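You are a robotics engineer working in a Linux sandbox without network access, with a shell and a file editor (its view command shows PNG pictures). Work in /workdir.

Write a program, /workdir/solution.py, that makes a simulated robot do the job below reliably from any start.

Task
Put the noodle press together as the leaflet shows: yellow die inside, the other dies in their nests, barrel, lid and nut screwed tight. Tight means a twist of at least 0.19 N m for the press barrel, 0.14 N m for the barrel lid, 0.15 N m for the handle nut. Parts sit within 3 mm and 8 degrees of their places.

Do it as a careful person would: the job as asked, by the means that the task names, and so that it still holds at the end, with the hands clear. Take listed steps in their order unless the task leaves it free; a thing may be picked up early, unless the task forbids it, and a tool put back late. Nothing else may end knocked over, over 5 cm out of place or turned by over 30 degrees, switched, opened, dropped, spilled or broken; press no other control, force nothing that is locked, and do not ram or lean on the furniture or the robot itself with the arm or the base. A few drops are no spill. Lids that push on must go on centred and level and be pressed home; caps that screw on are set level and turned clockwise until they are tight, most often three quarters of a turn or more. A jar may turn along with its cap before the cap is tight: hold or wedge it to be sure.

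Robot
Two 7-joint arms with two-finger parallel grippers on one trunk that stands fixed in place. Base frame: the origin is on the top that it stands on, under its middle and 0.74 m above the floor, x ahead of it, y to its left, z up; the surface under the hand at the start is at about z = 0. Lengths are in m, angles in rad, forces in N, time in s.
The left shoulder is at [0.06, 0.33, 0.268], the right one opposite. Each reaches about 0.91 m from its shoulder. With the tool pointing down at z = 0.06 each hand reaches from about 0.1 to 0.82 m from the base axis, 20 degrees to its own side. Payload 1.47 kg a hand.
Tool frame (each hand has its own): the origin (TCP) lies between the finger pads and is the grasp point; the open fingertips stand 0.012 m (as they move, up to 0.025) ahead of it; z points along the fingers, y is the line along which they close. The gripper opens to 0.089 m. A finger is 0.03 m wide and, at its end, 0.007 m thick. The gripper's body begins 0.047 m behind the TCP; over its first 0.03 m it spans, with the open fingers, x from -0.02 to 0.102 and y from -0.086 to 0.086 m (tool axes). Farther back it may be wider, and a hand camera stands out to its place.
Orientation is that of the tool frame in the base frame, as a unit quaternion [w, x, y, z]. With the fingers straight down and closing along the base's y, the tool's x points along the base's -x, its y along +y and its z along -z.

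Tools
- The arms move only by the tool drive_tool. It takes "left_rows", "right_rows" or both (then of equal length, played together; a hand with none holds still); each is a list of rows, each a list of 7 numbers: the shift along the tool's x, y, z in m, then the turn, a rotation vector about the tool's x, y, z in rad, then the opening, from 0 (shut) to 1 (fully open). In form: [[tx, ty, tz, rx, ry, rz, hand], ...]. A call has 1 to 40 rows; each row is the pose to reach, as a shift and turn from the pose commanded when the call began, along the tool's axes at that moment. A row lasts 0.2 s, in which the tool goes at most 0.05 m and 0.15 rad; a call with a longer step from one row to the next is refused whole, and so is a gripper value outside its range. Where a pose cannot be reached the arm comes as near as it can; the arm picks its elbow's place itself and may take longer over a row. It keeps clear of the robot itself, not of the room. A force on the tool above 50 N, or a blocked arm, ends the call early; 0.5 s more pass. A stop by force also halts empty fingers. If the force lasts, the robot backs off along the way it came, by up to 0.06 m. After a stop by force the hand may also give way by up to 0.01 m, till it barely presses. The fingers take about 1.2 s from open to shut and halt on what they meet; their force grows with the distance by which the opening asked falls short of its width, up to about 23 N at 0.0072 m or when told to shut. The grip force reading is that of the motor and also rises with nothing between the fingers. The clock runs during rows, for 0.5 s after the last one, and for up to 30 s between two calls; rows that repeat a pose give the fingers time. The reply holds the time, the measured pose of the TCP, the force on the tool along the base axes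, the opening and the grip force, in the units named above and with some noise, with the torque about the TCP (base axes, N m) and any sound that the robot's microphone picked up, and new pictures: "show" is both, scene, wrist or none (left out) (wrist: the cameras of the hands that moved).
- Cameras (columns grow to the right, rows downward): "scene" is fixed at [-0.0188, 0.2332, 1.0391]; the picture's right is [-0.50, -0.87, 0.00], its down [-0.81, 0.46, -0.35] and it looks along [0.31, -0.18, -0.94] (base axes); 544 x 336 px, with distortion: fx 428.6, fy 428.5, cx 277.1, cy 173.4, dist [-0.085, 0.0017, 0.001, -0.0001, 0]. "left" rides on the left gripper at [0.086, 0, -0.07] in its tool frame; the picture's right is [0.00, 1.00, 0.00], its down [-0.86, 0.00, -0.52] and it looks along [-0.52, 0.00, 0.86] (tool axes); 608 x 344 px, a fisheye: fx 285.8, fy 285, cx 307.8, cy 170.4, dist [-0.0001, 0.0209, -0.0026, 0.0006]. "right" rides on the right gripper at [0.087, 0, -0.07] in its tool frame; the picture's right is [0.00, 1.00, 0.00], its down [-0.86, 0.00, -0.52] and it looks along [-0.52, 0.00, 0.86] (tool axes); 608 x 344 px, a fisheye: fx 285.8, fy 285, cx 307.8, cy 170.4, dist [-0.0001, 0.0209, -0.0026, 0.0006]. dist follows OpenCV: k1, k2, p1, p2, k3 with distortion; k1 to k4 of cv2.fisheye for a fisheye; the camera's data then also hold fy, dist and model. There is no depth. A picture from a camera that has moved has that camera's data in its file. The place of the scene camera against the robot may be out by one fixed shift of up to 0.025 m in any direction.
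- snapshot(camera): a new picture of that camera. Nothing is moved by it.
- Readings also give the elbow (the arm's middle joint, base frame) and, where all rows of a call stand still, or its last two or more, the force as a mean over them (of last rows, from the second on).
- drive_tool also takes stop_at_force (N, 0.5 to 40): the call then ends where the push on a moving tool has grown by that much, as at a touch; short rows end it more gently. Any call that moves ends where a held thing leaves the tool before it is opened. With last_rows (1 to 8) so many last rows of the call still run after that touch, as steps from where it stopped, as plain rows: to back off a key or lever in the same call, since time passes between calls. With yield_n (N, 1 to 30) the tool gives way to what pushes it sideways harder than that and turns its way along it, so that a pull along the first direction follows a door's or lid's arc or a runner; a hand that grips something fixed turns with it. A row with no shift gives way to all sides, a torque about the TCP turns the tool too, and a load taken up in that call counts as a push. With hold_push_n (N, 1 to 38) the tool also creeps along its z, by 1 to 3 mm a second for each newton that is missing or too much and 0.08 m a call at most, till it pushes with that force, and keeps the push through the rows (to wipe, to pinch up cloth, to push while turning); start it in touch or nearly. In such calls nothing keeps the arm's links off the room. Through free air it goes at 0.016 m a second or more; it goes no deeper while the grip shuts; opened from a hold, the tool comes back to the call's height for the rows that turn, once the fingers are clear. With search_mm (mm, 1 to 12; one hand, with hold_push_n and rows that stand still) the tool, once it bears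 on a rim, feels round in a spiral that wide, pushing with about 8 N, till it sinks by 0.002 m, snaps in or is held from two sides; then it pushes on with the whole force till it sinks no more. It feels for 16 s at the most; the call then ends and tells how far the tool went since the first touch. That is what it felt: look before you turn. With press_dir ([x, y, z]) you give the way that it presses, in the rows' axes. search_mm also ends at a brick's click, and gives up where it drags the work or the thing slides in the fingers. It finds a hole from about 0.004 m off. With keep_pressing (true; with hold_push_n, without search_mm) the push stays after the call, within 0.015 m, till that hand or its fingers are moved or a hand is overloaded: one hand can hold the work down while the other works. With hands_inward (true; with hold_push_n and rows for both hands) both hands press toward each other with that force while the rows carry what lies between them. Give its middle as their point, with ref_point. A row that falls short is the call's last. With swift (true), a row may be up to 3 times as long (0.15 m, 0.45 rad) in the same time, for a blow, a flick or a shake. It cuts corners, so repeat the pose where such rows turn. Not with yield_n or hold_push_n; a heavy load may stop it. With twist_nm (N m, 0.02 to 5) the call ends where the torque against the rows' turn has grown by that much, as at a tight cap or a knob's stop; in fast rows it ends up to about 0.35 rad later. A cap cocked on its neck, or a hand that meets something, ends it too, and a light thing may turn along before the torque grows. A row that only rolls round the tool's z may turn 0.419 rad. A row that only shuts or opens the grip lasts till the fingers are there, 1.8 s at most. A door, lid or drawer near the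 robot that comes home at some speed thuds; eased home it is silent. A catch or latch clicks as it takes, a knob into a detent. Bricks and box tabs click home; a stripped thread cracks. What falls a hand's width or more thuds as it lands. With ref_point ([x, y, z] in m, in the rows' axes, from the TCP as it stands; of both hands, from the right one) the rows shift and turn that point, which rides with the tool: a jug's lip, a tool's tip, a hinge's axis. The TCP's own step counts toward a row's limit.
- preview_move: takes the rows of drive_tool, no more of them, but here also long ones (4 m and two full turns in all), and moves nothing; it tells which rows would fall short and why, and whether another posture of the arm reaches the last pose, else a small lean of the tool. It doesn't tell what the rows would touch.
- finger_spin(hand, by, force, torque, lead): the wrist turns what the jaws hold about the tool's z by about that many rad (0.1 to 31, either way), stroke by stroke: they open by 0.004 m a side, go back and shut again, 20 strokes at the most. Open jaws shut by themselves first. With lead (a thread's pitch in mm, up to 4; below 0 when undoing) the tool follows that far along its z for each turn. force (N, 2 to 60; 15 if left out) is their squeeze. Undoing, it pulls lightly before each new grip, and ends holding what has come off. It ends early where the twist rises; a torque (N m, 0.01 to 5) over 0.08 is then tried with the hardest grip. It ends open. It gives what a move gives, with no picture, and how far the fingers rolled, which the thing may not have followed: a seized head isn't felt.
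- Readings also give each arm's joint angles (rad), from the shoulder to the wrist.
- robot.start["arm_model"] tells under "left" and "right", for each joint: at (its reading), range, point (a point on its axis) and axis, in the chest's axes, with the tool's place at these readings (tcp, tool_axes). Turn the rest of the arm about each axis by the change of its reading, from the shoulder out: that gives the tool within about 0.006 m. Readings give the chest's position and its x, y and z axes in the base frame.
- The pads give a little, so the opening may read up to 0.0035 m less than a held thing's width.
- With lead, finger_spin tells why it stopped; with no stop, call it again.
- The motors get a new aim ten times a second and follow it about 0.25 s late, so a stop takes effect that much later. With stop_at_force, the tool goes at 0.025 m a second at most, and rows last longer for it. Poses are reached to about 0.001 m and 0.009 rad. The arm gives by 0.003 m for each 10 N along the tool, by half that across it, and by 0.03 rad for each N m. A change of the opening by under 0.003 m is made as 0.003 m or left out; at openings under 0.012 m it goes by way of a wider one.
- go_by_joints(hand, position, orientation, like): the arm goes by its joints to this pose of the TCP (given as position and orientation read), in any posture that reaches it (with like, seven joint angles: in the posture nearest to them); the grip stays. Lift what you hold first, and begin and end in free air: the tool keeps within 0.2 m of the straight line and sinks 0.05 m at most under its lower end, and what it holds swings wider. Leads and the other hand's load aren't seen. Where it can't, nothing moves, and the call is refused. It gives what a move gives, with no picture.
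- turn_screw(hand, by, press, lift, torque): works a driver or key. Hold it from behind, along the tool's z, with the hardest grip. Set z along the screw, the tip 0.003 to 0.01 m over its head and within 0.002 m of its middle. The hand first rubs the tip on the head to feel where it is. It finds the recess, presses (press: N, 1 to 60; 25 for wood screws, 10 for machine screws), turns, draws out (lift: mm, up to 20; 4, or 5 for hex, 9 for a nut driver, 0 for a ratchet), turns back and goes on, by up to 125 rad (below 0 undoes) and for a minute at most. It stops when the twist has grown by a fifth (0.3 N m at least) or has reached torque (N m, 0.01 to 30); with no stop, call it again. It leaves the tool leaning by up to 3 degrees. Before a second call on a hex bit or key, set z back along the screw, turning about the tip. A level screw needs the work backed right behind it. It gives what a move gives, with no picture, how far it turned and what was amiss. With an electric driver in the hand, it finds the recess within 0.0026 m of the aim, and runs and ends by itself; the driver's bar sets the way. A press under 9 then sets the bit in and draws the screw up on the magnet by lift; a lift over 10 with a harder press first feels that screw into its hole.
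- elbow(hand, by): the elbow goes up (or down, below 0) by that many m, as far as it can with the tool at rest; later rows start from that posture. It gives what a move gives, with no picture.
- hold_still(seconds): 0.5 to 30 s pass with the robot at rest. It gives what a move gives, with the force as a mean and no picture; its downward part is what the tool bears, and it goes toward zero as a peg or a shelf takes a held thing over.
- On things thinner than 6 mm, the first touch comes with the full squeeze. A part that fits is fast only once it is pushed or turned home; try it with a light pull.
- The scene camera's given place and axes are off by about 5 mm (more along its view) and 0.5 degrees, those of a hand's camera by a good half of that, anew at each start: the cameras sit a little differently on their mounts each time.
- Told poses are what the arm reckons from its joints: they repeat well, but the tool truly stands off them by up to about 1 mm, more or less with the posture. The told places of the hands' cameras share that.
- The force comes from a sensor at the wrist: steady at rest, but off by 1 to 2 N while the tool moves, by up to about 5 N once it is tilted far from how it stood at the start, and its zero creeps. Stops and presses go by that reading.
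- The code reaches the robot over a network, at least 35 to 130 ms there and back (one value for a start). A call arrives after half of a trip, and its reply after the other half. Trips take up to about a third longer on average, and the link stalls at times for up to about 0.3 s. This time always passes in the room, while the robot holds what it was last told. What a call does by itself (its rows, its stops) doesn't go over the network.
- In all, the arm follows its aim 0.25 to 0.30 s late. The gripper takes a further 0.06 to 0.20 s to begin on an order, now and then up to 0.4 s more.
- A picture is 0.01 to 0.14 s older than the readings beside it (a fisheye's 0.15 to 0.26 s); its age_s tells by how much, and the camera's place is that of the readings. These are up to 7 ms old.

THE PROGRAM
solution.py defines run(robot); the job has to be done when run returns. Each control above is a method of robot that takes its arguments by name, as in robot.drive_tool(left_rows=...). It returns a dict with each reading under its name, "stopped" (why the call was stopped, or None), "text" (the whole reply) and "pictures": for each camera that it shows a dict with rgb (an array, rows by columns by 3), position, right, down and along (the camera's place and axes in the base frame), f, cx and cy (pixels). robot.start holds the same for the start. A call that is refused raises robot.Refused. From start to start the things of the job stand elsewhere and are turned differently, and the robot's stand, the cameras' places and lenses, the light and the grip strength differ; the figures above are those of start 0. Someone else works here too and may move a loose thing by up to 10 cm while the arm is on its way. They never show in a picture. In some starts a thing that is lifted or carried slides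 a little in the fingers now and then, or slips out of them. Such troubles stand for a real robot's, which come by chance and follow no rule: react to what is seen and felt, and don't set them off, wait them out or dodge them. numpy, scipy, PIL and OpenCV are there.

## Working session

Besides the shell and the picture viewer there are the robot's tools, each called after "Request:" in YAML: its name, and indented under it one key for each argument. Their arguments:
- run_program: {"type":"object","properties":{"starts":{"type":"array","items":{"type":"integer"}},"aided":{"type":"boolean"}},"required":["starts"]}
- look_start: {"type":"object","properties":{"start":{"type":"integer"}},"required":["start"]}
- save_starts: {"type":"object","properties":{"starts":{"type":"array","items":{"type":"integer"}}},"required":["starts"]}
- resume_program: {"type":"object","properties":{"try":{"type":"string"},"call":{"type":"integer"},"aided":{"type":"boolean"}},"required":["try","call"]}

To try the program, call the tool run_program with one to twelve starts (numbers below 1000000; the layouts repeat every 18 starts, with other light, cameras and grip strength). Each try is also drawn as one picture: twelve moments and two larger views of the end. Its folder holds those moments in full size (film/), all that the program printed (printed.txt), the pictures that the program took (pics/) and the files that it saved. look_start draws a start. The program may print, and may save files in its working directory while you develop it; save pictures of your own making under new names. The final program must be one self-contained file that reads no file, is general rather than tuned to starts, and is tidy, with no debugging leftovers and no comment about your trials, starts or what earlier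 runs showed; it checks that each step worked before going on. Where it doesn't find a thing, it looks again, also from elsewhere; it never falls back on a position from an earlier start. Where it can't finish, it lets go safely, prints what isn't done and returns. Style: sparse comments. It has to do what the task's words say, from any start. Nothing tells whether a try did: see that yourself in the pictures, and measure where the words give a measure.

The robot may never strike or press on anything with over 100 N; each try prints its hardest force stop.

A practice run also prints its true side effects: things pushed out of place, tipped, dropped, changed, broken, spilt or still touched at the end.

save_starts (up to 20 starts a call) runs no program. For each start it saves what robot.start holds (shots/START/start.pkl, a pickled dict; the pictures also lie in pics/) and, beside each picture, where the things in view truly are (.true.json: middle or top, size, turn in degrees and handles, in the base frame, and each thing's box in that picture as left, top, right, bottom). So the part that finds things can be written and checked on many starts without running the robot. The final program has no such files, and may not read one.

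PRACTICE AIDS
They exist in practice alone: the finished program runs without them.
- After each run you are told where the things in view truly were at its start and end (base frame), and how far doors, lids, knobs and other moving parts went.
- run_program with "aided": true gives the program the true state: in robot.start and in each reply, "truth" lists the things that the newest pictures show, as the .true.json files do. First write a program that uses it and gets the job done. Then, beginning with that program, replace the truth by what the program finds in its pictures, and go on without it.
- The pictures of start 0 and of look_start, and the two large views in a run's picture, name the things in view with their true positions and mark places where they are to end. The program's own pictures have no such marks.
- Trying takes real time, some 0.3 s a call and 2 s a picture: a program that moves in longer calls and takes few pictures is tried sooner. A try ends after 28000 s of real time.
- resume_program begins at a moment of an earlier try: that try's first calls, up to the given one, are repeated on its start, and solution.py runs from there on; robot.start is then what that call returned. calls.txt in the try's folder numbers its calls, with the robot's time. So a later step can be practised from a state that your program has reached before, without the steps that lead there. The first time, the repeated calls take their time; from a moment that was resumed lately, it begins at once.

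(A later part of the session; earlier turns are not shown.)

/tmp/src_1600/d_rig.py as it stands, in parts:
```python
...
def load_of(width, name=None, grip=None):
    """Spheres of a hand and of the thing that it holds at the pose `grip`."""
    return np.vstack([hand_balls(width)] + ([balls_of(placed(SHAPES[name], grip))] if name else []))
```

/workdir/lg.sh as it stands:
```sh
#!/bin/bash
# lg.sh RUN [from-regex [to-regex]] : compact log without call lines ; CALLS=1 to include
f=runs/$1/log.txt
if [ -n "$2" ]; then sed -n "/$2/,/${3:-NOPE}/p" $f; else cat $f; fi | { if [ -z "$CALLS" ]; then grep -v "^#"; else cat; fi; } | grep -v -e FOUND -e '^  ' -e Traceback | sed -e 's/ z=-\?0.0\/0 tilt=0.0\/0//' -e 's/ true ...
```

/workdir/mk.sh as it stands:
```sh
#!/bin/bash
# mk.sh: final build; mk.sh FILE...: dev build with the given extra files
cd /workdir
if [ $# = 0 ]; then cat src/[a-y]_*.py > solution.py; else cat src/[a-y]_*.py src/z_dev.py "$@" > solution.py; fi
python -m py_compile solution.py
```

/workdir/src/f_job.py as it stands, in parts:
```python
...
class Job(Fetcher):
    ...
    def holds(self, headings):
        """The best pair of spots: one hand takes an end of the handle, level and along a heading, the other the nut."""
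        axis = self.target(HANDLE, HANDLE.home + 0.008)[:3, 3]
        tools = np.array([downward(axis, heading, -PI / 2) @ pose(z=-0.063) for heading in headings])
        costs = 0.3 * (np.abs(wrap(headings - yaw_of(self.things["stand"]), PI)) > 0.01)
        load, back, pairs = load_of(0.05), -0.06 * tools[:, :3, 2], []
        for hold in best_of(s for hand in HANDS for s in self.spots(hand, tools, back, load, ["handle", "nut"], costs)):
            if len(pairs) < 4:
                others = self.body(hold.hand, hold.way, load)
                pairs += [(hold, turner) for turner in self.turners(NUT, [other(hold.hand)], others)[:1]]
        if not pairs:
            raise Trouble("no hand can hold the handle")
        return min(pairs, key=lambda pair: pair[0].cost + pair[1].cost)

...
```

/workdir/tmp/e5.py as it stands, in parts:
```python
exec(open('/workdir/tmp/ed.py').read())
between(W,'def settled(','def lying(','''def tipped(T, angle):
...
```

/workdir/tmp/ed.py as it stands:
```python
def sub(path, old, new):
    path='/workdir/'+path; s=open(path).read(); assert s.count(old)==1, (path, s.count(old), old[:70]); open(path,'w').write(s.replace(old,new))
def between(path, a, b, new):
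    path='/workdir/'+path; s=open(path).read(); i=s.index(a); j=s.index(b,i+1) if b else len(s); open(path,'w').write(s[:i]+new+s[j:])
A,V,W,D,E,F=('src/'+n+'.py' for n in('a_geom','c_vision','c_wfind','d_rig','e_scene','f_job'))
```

```bash
cd /workdir && cp /tmp/src_1600/b_arm.py src/b_arm.py && python - <<'EOF'
exec(open('tmp/ed.py').read())
sub(F,'load_of(0.05), -0.06 * tools','load_of(0.05), -0.04 * tools')
EOF
cat tmp/k1.py; (OMP_NUM_THREADS=1 timeout 570 python tmp/k1.py 17 14 10 > /tmp/ka.txt 2>&1 & OMP_NUM_THREADS=1 timeout 570 python tmp/k1.py 2 7 9 > /tmp/kb.txt 2>&1; wait); cat /tmp/ka.txt /tmp/kb.txt | cut -c1-400
```

```text
exec(open('/workdir/tmp/env.py').read())
from layouts import truth
import traceback
def things(k):
    T={NAMES[n]:true_pose(t) for n,t in truth(k).items() if n in NAMES}
    if k==14 and 'holder' not in T: T['holder']=pose(0.079,-0.099,0,np.radians(135))
    if 'rest' not in T: T['rest']=pose(*T['gasket'][:2,3],0,yaw_of(T['gasket']))
    T['gasket']=aligned(T['gasket'],T['rest'],0)
    return T
class KJob(Job):
    def look(s,h): return None
    def sight(s,h,p): return s.things[p.name]
    def sight_press(s,*a): return True
    def sight_grip(s,h,p,v): return s.tool(h)@s.held[h][1]
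    def check(s,h,p,z):
        s.things[p.name]=s.target(p,z)
        if p.name not in s.press: s.press.append(p.name)
        return s.target(p,z)
    def survey(s,names):
        s.things=things(s.k); s.walls=placed(BEHIND_LEAFLET,s.things['leaflet']); s.choose_parks()
        s.spread=Delaunay([T[:2,3] for T in s.things.values()]+[a.base for a in s.arms.values()])
        for h in HANDS: s.robot.put(h,s.parks[h][0]); s.state=s.robot.s; s.aim[h]=s.tool(h)
    def jaws(s,h,w):
        s.robot.floor[h]=s.grabbing if w<s.grabbing else 0
        return super().jaws(h,w)
    grabbing=0
    def pick(s,p,spot,grip):
        s.grabbing=p.width; s.out.append(f"{p.name.split()[0]}:{spot.hand[0]}{spot.cost:.1f}"+(f"/{np.degrees(np.arccos(-spot.goal[2,2])):.0f}" if spot.goal[2,2]>-0.99 else ''))
        super().pick(p,spot,grip)
    def begin_sweep(s,n,a,b,w,c):
        s.grabbing=0; r=super().begin_sweep(n,a,b,w,c); s.out.append(f'sweep {r.hand} {r.cost:.1f} {(b-a)[r.index,:3,3].round(3)}' if r else 'no sweep'); return r
    def put_down(s,p,spot): s.out.append(f'>{spot.cost:.1f}{spot.goal[:2,3].round(2)}'); super().put_down(p,spot)
    def holds(s,h):
        s.grabbing=0.024
        r=super().holds(h); s.out.append(f'hold {r[0].hand[0]}{r[0].cost:.1f}+{r[1].cost:.1f} {np.degrees(h[r[0].index]-yaw_of(s.things["stand"])):.0f}'); return r
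    def insert(s,h,p):
        s.out.append('@%.1f'%min([x.cost for x in s.seats(p,h,s.held[h][1])]+[99])); super().insert(h,p)
    def route(s,h,g):
        t=time.process_time()
        try: return super().route(h,g)
        finally:
            if time.process_time()-t>3: s.out.append('[route %.0fs]'%(time.process_time()-t))
    def mount(s,p):
        try: super().mount(p)
        except Trouble as e:
            s.out.append(f'!!{p.name}: {e}!!'); s.things[p.name]=s.target(p,p.home); s.held=dict.fromkeys(HANDS); s.press.append(p.name)
class K2(Kin):
    def __init__(s,k): super().__init__(k); s.floor=dict.fromkeys(HANDS,0)
    def drive_tool(s,**kw):
        r=super().drive_tool(**kw); h='left' if 'left_rows' in kw else 'right'; r[h+'_grip_width']=max(r[h+'_grip_width'],s.floor[h]); r['stopped']=None; return r
    def go_by_joints(s,**kw): r=super().go_by_joints(**kw); r['stopped']=None; return r
    def finger_spin(s,**kw): s.s=dict(s.s,stopped='twist'); return s.s
if __name__=='__main__':
  for k in map(int,sys.argv[1:]):
    j=KJob(K2(k)); j.k=k; j.out=[]; t=time.process_time()
    try: j.work(); [attempted(j.park,h) for h in 2*HANDS]
    except Trouble as e: j.out.append('FAIL '+str(e))
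    except Exception: traceback.print_exc()
    print(k,f'{time.process_time()-t:.0f}s n={j.robot.n}',' '.join(j.out),flush=True)
17 58s n=337 green:l0.3 @0.6 orange:r0.3 @1.2 blue:r0.3 @0.7 holder:r0.2 @0.6 yellow:l0.5 @0.9 gasket:r2.3 @2.8 barrel:r1.0/37 >0.3[ 0.4  -0.39] barrel:r0.2 @0.1 plunger:r0.4 @0.6 lid:l0.2 @0.4 buffer:r1.4/22 >0.3[ 0.37 -0.45] buffer:r0.6 @0.6 hold r0.8+0.4 255 handle:r0.3 @1.2 nut:l3.9/60 >0.9[ 0.2  -0.02] nut:l0.4 @0.5 hold r0.8+0.5 255 [route 4s]
14 76s n=344 green:l0.7 @0.6 [route 6s] orange:l0.8 @1.0 blue:r0.8/22 >0.2[0.19 0.03] blue:l0.6 @0.6 holder:l0.4 @0.4 yellow:l0.6 @0.9 gasket:r2.4 @3.3 barrel:r2.1/22 >0.7[ 0.38 -0.  ] barrel:l0.1 @0.1 plunger:r0.0 @0.8 lid:r0.2 @0.8 buffer:r0.5 @0.8 hold r1.0+0.4 30 handle:r0.3 @1.1 nut:r1.1 @0.7 hold r1.0+0.5 30
10 56s n=303 green:r0.6 @0.6 orange:l0.5 @1.2 blue:l1.0/22 >0.3[0.37 0.45] blue:l0.5 @0.7 holder:l1.4/37 >0.3[0.37 0.48] holder:l0.3 @0.5 yellow:l0.3 @1.0 gasket:l2.6 @2.8 barrel:r1.7/22 >0.8[0.17 0.  ] barrel:r0.2 @0.1 plunger:l0.0 @0.5 lid:l0.2 @0.5 buffer:r0.3 @0.6 hold l0.8+0.5 300 handle:l0.5 @0.9 nut:l0.3 @0.5 hold l0.8+0.6 300
2 62s n=312 green:l0.3 @0.6 orange:r0.5 @1.8 blue:l0.3 @0.6 holder:l0.2 @0.7 yellow:l1.1 @0.9 gasket:l2.3 @2.7 barrel:r0.5/52 >0.3[ 0.46 -0.27] barrel:r0.1 @0.9 plunger:r1.1/37 >0.1[ 0.43 -0.27] plunger:r0.1 @1.0 lid:l0.3 @0.4 buffer:r0.4 @0.9 hold l0.9+0.7 105 handle:r0.6 @1.4 nut:r0.3 @0.8 hold l0.9+0.8 -255 [route 4s] [route 4s]
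7 41s n=290 green:l0.7 @0.7 orange:l0.8 @1.1 blue:r0.3 @0.7 holder:r0.2 @0.5 yellow:r0.3 @1.0 gasket:l2.4 @2.8 barrel:r0.7/52 >0.3[ 0.43 -0.02] barrel:l0.0 @0.2 plunger:r0.4 @0.6 lid:r0.2 @0.5 buffer:l0.3 @0.6 hold l0.8+0.4 75 handle:l0.3 @1.2 nut:l0.3 @0.5 hold l0.8+0.5 75
9 53s n=295 green:l0.3 @0.6 orange:l0.7/22 >0.2[ 0.28 -0.24] orange:l0.3 @1.0 blue:l0.4 @0.6 holder:r0.2 @0.4 yellow:r0.3 @0.9 gasket:r2.3 @2.7 barrel:r0.5/52 >0.3[ 0.58 -0.21] barrel:r0.0 @0.1 plunger:r0.2 @0.5 lid:r0.2 @0.5 buffer:r1.2 @0.5 hold r0.8+0.4 105 handle:r0.3 @1.0 nut:r0.4 @0.5 hold r0.8+0.5 105
```

```bash
cd /workdir && ./mk.sh dev/main.py
```

```text
(no output)
```

Request:
run_program:
  starts: [126,127,128,129,130,143]
  aided: true

```text
start 126: the program ran to its end; ended at 1539 s after 563 calls; force stops 0; side effects: none; picture: runs/048_start126/film.png
truly, at the start (base frame, m): press stand middle [0.276, 0.064, 0.04], turned -133.0 degrees; thin noodle die middle [0.057, 0.157, 0.005], turned 178.0 degrees; flat noodle die middle [0.369, 0.261, 0.005], turned 116.0 degrees; thick noodle die middle [0.282, 0.278, 0.005], turned -124.0 degrees; wide noodle die middle [0.234, 0.434, 0.005], turned 2.0 degrees; die holder middle [0.479, 0.348, 0.015], turned -105.0 degrees; barrel gasket middle [0.332, 0.397, 0.017], turned -83.0 degrees; press plunger middle [0.219, -0.152, 0.066], turned 110.0 degrees; buffer ring middle [0.067, 0.068, 0.006], turned -14.0 degrees; press handle middle [0.353, -0.167, 0.008], turned 106.0 degrees; press barrel middle [0.229, -0.331, 0.028], turned 21.0 degrees; barrel lid middle [0.225, -0.446, 0.009], turned 164.0 degrees; handle nut middle [0.116, -0.126, 0.009], turned 63.0 degrees; leaflet middle [0.538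, 0.001, 0.133], turned -93.0 degrees; wooden rest middle [0.332, 0.397, 0.007], turned -83.0 degrees
truly, at the end (base frame, m): press stand middle [0.276, 0.064, 0.04], turned -133.0 degrees; flat noodle die middle [0.283, 0.145, 0.015], turned -131.0 degrees; thick noodle die middle [0.24, 0.097, 0.015], turned -131.0 degrees; wide noodle die middle [0.196, 0.05, 0.015], turned 47.0 degrees; die holder middle [0.303, 0.039, 0.079], turned -131.0 degrees; buffer ring middle [0.303, 0.039, 0.177], turned 27.0 degrees; press handle middle [0.303, 0.039, 0.195], turned -133.0 degrees; press barrel middle [0.303, 0.039, 0.126], turned -162.0 degrees; barrel lid middle [0.303, 0.039, 0.162], turned -94.0 degrees; handle nut middle [0.303, 0.039, 0.211], turned -17.0 degrees
the press is put together

start 127: the program ran to its end; ended at 1538 s after 530 calls; force stops 0; side effects: none; picture: runs/048_start127/film.png
truly, at the start (base frame, m): press stand middle [0.375, -0.225, 0.04], turned 82.0 degrees; thin noodle die middle [0.142, -0.035, 0.005], turned -112.0 degrees; flat noodle die middle [0.521, 0.118, 0.005], turned 45.0 degrees; thick noodle die middle [0.476, 0.028, 0.005], turned -89.0 degrees; wide noodle die middle [0.242, 0.018, 0.005], turned -143.0 degrees; die holder middle [0.354, 0.033, 0.015], turned -142.0 degrees; barrel gasket middle [0.332, 0.181, 0.017], turned -85.0 degrees; press plunger middle [0.551, -0.579, 0.066], turned -91.0 degrees; buffer ring middle [0.085, -0.582, 0.006], turned 120.0 degrees; press handle middle [0.332, -0.57, 0.008], turned -45.0 degrees; press barrel middle [0.319, -0.423, 0.028], turned -157.0 degrees; barrel lid middle [0.369, -0.722, 0.009], turned -109.0 degrees; handle nut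 middle [0.467, -0.429, 0.009], turned -30.0 degrees; leaflet middle [0.636, -0.266, 0.133], turned -91.0 degrees; wooden rest middle [0.332, 0.181, 0.007], turned -85.0 degrees
truly, at the end (base frame, m): press stand middle [0.375, -0.225, 0.04], turned 82.0 degrees; flat noodle die middle [0.415, -0.295, 0.015], turned 81.0 degrees; thick noodle die middle [0.423, -0.232, 0.015], turned -175.0 degrees; wide noodle die middle [0.433, -0.169, 0.015], turned 81.0 degrees; die holder middle [0.339, -0.22, 0.079], turned 83.0 degrees; buffer ring middle [0.339, -0.22, 0.177], turned 160.0 degrees; press handle middle [0.339, -0.22, 0.195], turned 82.0 degrees; press barrel middle [0.339, -0.22, 0.126], turned -23.0 degrees; barrel lid middle [0.339, -0.22, 0.162], turned -51.0 degrees; handle nut middle [0.339, -0.22, 0.211], turned 57.0 degrees
the holder is not where it was
the press is put together

start 128: the program ran to its end; ended at 1764 s after 643 calls; force stops 0; side effects: none; picture: runs/048_start128/film.png
truly, at the start (base frame, m): press stand middle [0.247, -0.212, 0.04], turned 93.0 degrees; thin noodle die middle [0.287, 0.189, 0.005], turned -58.0 degrees; flat noodle die middle [0.44, -0.173, 0.005], turned -7.0 degrees; thick noodle die middle [0.232, 0.312, 0.005], turned 70.0 degrees; wide noodle die middle [0.408, -0.068, 0.005], turned 95.0 degrees; die holder middle [0.39, 0.054, 0.015], turned 114.0 degrees; barrel gasket middle [0.488, 0.109, 0.017], turned -86.0 degrees; press plunger middle [0.125, -0.434, 0.066], turned -27.0 degrees; buffer ring middle [0.476, -0.483, 0.006], turned -125.0 degrees; press handle middle [0.369, -0.424, 0.008], turned 31.0 degrees; press barrel middle [0.445, -0.26, 0.028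], turned 96.0 degrees; barrel lid middle [0.235, 0.0, 0.009], turned -83.0 degrees; handle nut middle [0.487, -0.409, 0.009], turned -74.0 degrees; leaflet middle [0.649, -0.096, 0.133], turned -92.0 degrees; wooden rest middle [0.488, 0.109, 0.007], turned -86.0 degrees
truly, at the end (base frame, m): press stand middle [0.247, -0.212, 0.04], turned 93.0 degrees; flat noodle die middle [0.298, -0.274, 0.015], turned -83.0 degrees; thick noodle die middle [0.296, -0.209, 0.015], turned -8.0 degrees; wide noodle die middle [0.293, -0.146, 0.015], turned 93.0 degrees; die holder middle [0.209, -0.213, 0.079], turned 93.0 degrees; press plunger middle [0.208, -0.213, 0.147], turned -4.0 degrees; buffer ring middle [0.209, -0.213, 0.177], turned -102.0 degrees; press handle middle [0.208, -0.213, 0.195], turned 93.0 degrees; press barrel middle [0.209, -0.213, 0.126], turned -94.0 degrees; barrel lid middle [0.209, -0.213, 0.162], turned 123.0 degrees; handle nut middle [0.208, -0.213, 0.211], turned 128.0 degrees
the green die is not where it was
the barrel slipped out
the plunger slipped out
the press is put together

start 129: the program ran to its end; ended at 1681 s after 612 calls; force stops 0; side effects: none; picture: runs/048_start129/film.png
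truly, at the start (base frame, m): press stand middle [0.352, 0.105, 0.04], turned -162.0 degrees; thin noodle die middle [0.328, 0.278, 0.005], turned -120.0 degrees; flat noodle die middle [0.162, 0.052, 0.005], turned -161.0 degrees; thick noodle die middle [0.178, 0.294, 0.005], turned 81.0 degrees; wide noodle die middle [0.482, 0.31, 0.005], turned -83.0 degrees; die holder middle [0.445, 0.458, 0.015], turned -175.0 degrees; barrel gasket middle [0.269, 0.398, 0.017], turned -63.0 degrees; press plunger middle [0.158, -0.295, 0.066], turned -62.0 degrees; buffer ring middle [0.389, -0.364, 0.006], turned 45.0 degrees; press handle middle [0.53, -0.384, 0.008], turned -153.0 degrees; press barrel middle [0.259, -0.186, 0.028], turned 68.0 degrees; barrel lid middle [0.156, -0.202, 0.009], turned -68.0 degrees; handle nut middle [0.381, -0.249, 0.009], turned 154.0 degrees; leaflet middle [0.596, 0.019, 0.133], turned -91.0 degrees; wooden rest middle [0.269, 0.398, 0.007], turned -63.0 degrees
truly, at the end (base frame, m): press stand middle [0.352, 0.105, 0.04], turned -162.0 degrees; flat noodle die middle [0.398, 0.171, 0.015], turned -162.0 degrees; thick noodle die middle [0.337, 0.152, 0.015], turned 94.0 degrees; wide noodle die middle [0.275, 0.133, 0.015], turned -161.0 degrees; die holder middle [0.363, 0.07, 0.079], turned -162.0 degrees; buffer ring middle [0.362, 0.07, 0.177], turned 178.0 degrees; press handle middle [0.363, 0.069, 0.195], turned -163.0 degrees; press barrel middle [0.363, 0.07, 0.126], turned 142.0 degrees; barrel lid middle [0.363, 0.07, 0.162], turned 88.0 degrees; handle nut middle [0.363, 0.069, 0.211], turned 129.0 degrees
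the holder is not where it was
the barrel slipped out
the press is put together

start 130: the program ran to its end; ended at 2224 s after 891 calls; force stops 0; side effects: none; picture: runs/048_start130/film.png
truly, at the start (base frame, m): press stand middle [0.257, -0.144, 0.04], turned -19.0 degrees; thin noodle die middle [0.246, 0.265, 0.005], turned 47.0 degrees; flat noodle die middle [0.447, -0.089, 0.005], turned 145.0 degrees; thick noodle die middle [0.188, 0.066, 0.005], turned -106.0 degrees; wide noodle die middle [0.486, 0.003, 0.005], turned 140.0 degrees; die holder middle [0.301, 0.067, 0.015], turned 175.0 degrees; barrel gasket middle [0.35, 0.252, 0.017], turned -93.0 degrees; press plunger middle [0.243, -0.562, 0.066], turned 165.0 degrees; buffer ring middle [0.35, -0.419, 0.006], turned -38.0 degrees; press handle middle [0.472, -0.495, 0.008], turned 94.0 degrees; press barrel middle [0.356, -0.51, 0.028], turned -135.0 degrees; barrel lid middle [0.188, -0.32, 0.009], turned 51.0 degrees; handle nut middle [0.305, -0.305, 0.009], turned 60.0 degrees; leaflet middle [0.652, -0.212, 0.133], turned -93.0 degrees; wooden rest middle [0.35, 0.252, 0.007], turned -93.0 degrees
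truly, at the end (base frame, m): press stand middle [0.257, -0.144, 0.04], turned -19.0 degrees; flat noodle die middle [0.182, -0.169, 0.015], turned 162.0 degrees; thick noodle die middle [0.241, -0.19, 0.015], turned -174.0 degrees; wide noodle die middle [0.303, -0.21, 0.015], turned 163.0 degrees; die holder middle [0.269, -0.109, 0.079], turned -18.0 degrees; press handle middle [0.269, -0.109, 0.195], turned 161.0 degrees; press barrel middle [0.269, -0.109, 0.126], turned -110.0 degrees; barrel lid middle [0.269, -0.109, 0.162], turned 39.0 degrees; handle nut middle [0.269, -0.109, 0.211], turned -100.0 degrees
a viewpoint was left out: the right arm left its way (None)
the lid does not seem to sit in its place
a viewpoint was left out: the right arm left its way (None)
the handle is not to be seen
the handle does not go in
the press is put together

start 143: the program ran to its end; ended at 1494 s after 531 calls; force stops 0; side effects: none; picture: runs/048_start143/film.png
truly, at the start (base frame, m): press stand middle [0.374, -0.18, 0.04], turned 28.0 degrees; thin noodle die middle [0.414, 0.341, 0.005], turned -77.0 degrees; flat noodle die middle [0.501, 0.068, 0.005], turned 135.0 degrees; thick noodle die middle [0.237, 0.086, 0.005], turned -25.0 degrees; wide noodle die middle [0.459, 0.178, 0.005], turned 66.0 degrees; die holder middle [0.359, 0.038, 0.015], turned 145.0 degrees; barrel gasket middle [0.284, 0.201, 0.017], turned -73.0 degrees; press plunger middle [0.295, -0.499, 0.066], turned 39.0 degrees; buffer ring middle [0.177, -0.463, 0.006], turned 151.0 degrees; press handle middle [0.538, -0.543, 0.008], turned 17.0 degrees; press barrel middle [0.21, -0.391, 0.028], turned -11.0 degrees; barrel lid middle [0.144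, -0.163, 0.009], turned -40.0 degrees; handle nut middle [0.144, -0.254, 0.009], turned 141.0 degrees; leaflet middle [0.636, -0.213, 0.133], turned -93.0 degrees; wooden rest middle [0.284, 0.201, 0.007], turned -73.0 degrees
truly, at the end (base frame, m): press stand middle [0.374, -0.18, 0.04], turned 28.0 degrees; flat noodle die middle [0.34, -0.253, 0.015], turned 27.0 degrees; thick noodle die middle [0.397, -0.223, 0.015], turned 79.0 degrees; wide noodle die middle [0.454, -0.193, 0.015], turned 30.0 degrees; die holder middle [0.356, -0.148, 0.079], turned 29.0 degrees; buffer ring middle [0.356, -0.148, 0.177], turned 113.0 degrees; press handle middle [0.355, -0.149, 0.195], turned 28.0 degrees; press barrel middle [0.356, -0.148, 0.126], turned -140.0 degrees; barrel lid middle [0.356, -0.148, 0.162], turned 85.0 degrees; handle nut middle [0.355, -0.149, 0.211], turned -48.0 degrees
the press is put together
```

```bash
cd /workdir; grep FOUND runs/048_start130/log.txt | cut -c1-70 | sed 's/, /,/g'; W=130 ./lg.sh 048_start130 '===== lid' | grep -v PRESS; grep -h -B1 "PRINT a viewpoint" runs/048_start130/log.txt | cut -c1-300
```

```text
FOUND leaflet err=[2.8,1.0] z=0.0/0 tilt=0.0/0 yaw=-93/-93
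FOUND stand err=[1.0,0.6] z=-0.0/0 tilt=0.0/0 yaw=-19/-19
FOUND green die err=[1.1,1.2] z=0.0/0 tilt=0.0/0 yaw=145/145
FOUND orange die err=[0.5,1.2] z=0.0/0 tilt=0.0/0 yaw=-106/-106
FOUND blue die err=[0.7,0.6] z=-0.0/0 tilt=0.0/0 yaw=140/140
FOUND holder err=[0.3,0.5] z=-0.0/0 tilt=0.0/0 yaw=-5/175
FOUND yellow die err=[0.5,0.4] z=-0.0/0 tilt=0.0/0 yaw=48/47
FOUND gasket err=[0.7,1.8] z=14.0/14 tilt=0.0/0 yaw=87/-93
FOUND barrel err=[-0.3,-0.6] z=27.4/0 tilt=90.0/90 yaw=-46/-135
FOUND plunger err=[-0.8,0.9] z=0.0/0 tilt=0.0/0 yaw=-21/165
FOUND lid err=[-0.6,0.4] z=-0.0/0 tilt=0.0/0 yaw=-0/51
FOUND buffer ring err=[-0.3,0.0] z=0.0/0 tilt=0.0/0 yaw=8/-38
FOUND nut err=[1.6,-0.3] z=0.0/0 tilt=0.0/0 yaw=3/60
FOUND rest err=[1.2,0.9] z=0.0/0 tilt=0.0/0 yaw=87/-93
===== lid call 385 cpu 168
PICK lid left 0.9 lean 22
SIGHT lid err=[0.8,0.2] yaw=1/51 s=0.66
SIGHT lid err=[0.4,-0.2] yaw=-8/51 s=0.56
PUT lid 0.2 [ 0.4284 -0.3038  0.0375]
PICK lid right 0.3 lean 0
SIGHT lid err=[-0.6,-0.2] yaw=64/119 s=0.62
SIGHT lid err=[-1.7,-0.4] yaw=61/119 s=0.59
GRIP lid err=[-1.0,-0.4] z=249.9/249 tilt=0.4/0 yaw=162/-141 s=0.40 ch [1.6] free s=0.40 [1.5,-1.1,-0.7] slide [0.0,1.0,-0.0]
CHECK lid err=[-0.6,-0.0] z=161.0/161 tilt=0.0/0 yaw=-19/-141 s=0.28 off [0.5,0.0]
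PRINT the lid does not seem to sit in its place
--- again lid call 433 cpu 174
CHECK lid err=[-0.8,-0.4] z=161.0/161 tilt=0.0/0 yaw=-18/-141 s=0.40 off [0.5,-0.4]
SEARCH lid err=[-1.3,0.0] z=161.0/161 tilt=0.0/0 yaw=-19/-141 True
===== tighten lid call 440
CHECK lid err=[0.4,-0.1] z=161.0/161 tilt=0.0/0 yaw=-19/-141 s=0.53 off [0.5,-0.4]
CHECK lid err=[1.5,0.5] z=153.0/153 tilt=0.0/0 yaw=-19/40 s=0.53 off [0.8,0.0]
===== buffer ring call 473 cpu 178
PICK buffer ring right 0.7 lean 0
SIGHT buffer ring err=[-1.3,0.0] yaw=6/-38 s=0.48
SIGHT buffer ring err=[-1.9,0.7] yaw=1/-38 s=0.55
GRIP buffer ring err=[-2.0,0.1] z=248.4/249 tilt=0.4/0 yaw=25/-14 s=0.40 ch [-0.8] free s=0.47 [-2.5,1.7,-2.4] slide [-1.0,-1.0,-1
CHECK buffer ring err=[-1.5,-0.4] z=171.0/171 tilt=0.0/0 yaw=-18/-6 s=0.40 off [0.3,-0.4]
===== handle call 495 cpu 181
CLOSE handle s=0.03 4 [0.163 0.553 0.01 ] tilt 89 up
CLOSE handle s=0.01 4 [0.131 0.588 0.005] tilt 21 up
CLOSE handle s=0.13 4 [0.326 0.251 0.025] tilt 3 up
CLOSE handle s=0.02 4 [0.153 0.531 0.01 ] tilt 34 up
PRINT a viewpoint was left out: the right arm left its way (None)
CLOSE handle s=0.18 4 [0.328 0.253 0.017] tilt 27 up
CLOSE handle s=0.04 4 [0.55  0.764 0.02 ] tilt 118 over
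CLOSE handle s=0.02 4 [0.226 0.766 0.019] tilt 109 over
CLOSE handle s=0.02 4 [0.58  0.757 0.015] tilt 29 up
SEARCH handle  False
PRINT the handle is not to be seen
--- again handle call 702 cpu 277
SEARCH handle err=[0.5,0.6] yaw=-86/94 False
PICK handle right 0.5 lean 0
SIGHT handle err=[-0.6,-0.0] yaw=-86/94 s=0.56
SIGHT handle err=[-0.6,-0.6] yaw=-86/94 s=0.57
GRIP handle err=[0.0,-1.4] z=248.2/249 tilt=0.2/0 yaw=-50/130 s=0.48 ch [-0.7] free s=0.48 [-0.9,0.6,-0.5] slide [-0.0,1.0,-0.0]
PRINT the handle does not go in
--- again handle call 759 cpu 287
PUT handle 0.3 [0.37   0.0605 0.0337]
PICK handle right 1.1 lean 0
SIGHT handle err=[0.1,-0.5] yaw=-90/90 s=0.68
SIGHT handle err=[0.3,-1.1] yaw=-90/90 s=0.63
GRIP handle err=[0.8,0.8] z=248.9/249 tilt=0.4/0 yaw=26/-154 s=0.43 ch [-0.7] free s=0.44 [-0.1,-0.2,-0.4] slide [-1.0,1.0,0.0]
CHECK handle err=[-0.4,0.3] z=187.0/187 tilt=0.0/0 yaw=26/-154 s=0.31 off [-0.0,0.7]
===== nut call 790 cpu 295
PICK nut left 0.4 lean 0
SIGHT nut err=[1.2,0.0] yaw=1/60 s=0.73
SIGHT nut err=[1.1,-0.4] yaw=1/60 s=0.77
GRIP nut err=[1.6,0.3] z=250.1/249 tilt=0.2/0 yaw=-21/41 s=0.70 ch [0.5] free s=0.73 [3.1,-3.1,6.1] slide [-1.0,-1.0,0.0]
CHECK nut err=[1.1,0.2] z=209.0/209 tilt=0.0/0 yaw=-20/40 s=0.56 off [-0.3,-0.2]
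===== tighten nut call 817
CHECK nut err=[-0.5,-0.4] z=209.0/209 tilt=0.0/0 yaw=-20/40 s=0.35 off [-0.2,-0.1]
CHECK nut err=[-0.7,-0.3] z=203.0/203 tilt=0.0/0 yaw=-19/-100 s=0.31 off [0.0,0.2]
PRINT the press is put together
#103 go_by r t=215.7 p=[0.1936, -0.3803, 0.4304] F=[0.2, 0.2, -0.1] w=0.0 g=23.4 q7=2.37 Tz=-0.02 dq=3.332 like=[-0.63, -1.32, -0.04, 2.36, 0.18, 1.76, -0.52] got=[-0.87, -0.81, -0.0, 2.09, -2.86, -1.57, 2.37]   
PRINT a viewpoint was left out: the right arm left its way (None)
--
#625 go_by r t=1482.7 p=[0.1936, -0.3802, 0.4302] F=[1.6, -0.2, -0.1] w=0.0364 g=0.0 q7=2.37 Tz=0.02 dq=3.334 like=[-0.63, -1.32, -0.04, 2.36, 0.18, 1.76, -0.52] got=[-0.87, -0.81, 0.0, 2.09, -2.86, -1.57, 2.37]   
PRINT a viewpoint was left out: the right arm left its way (None)
```

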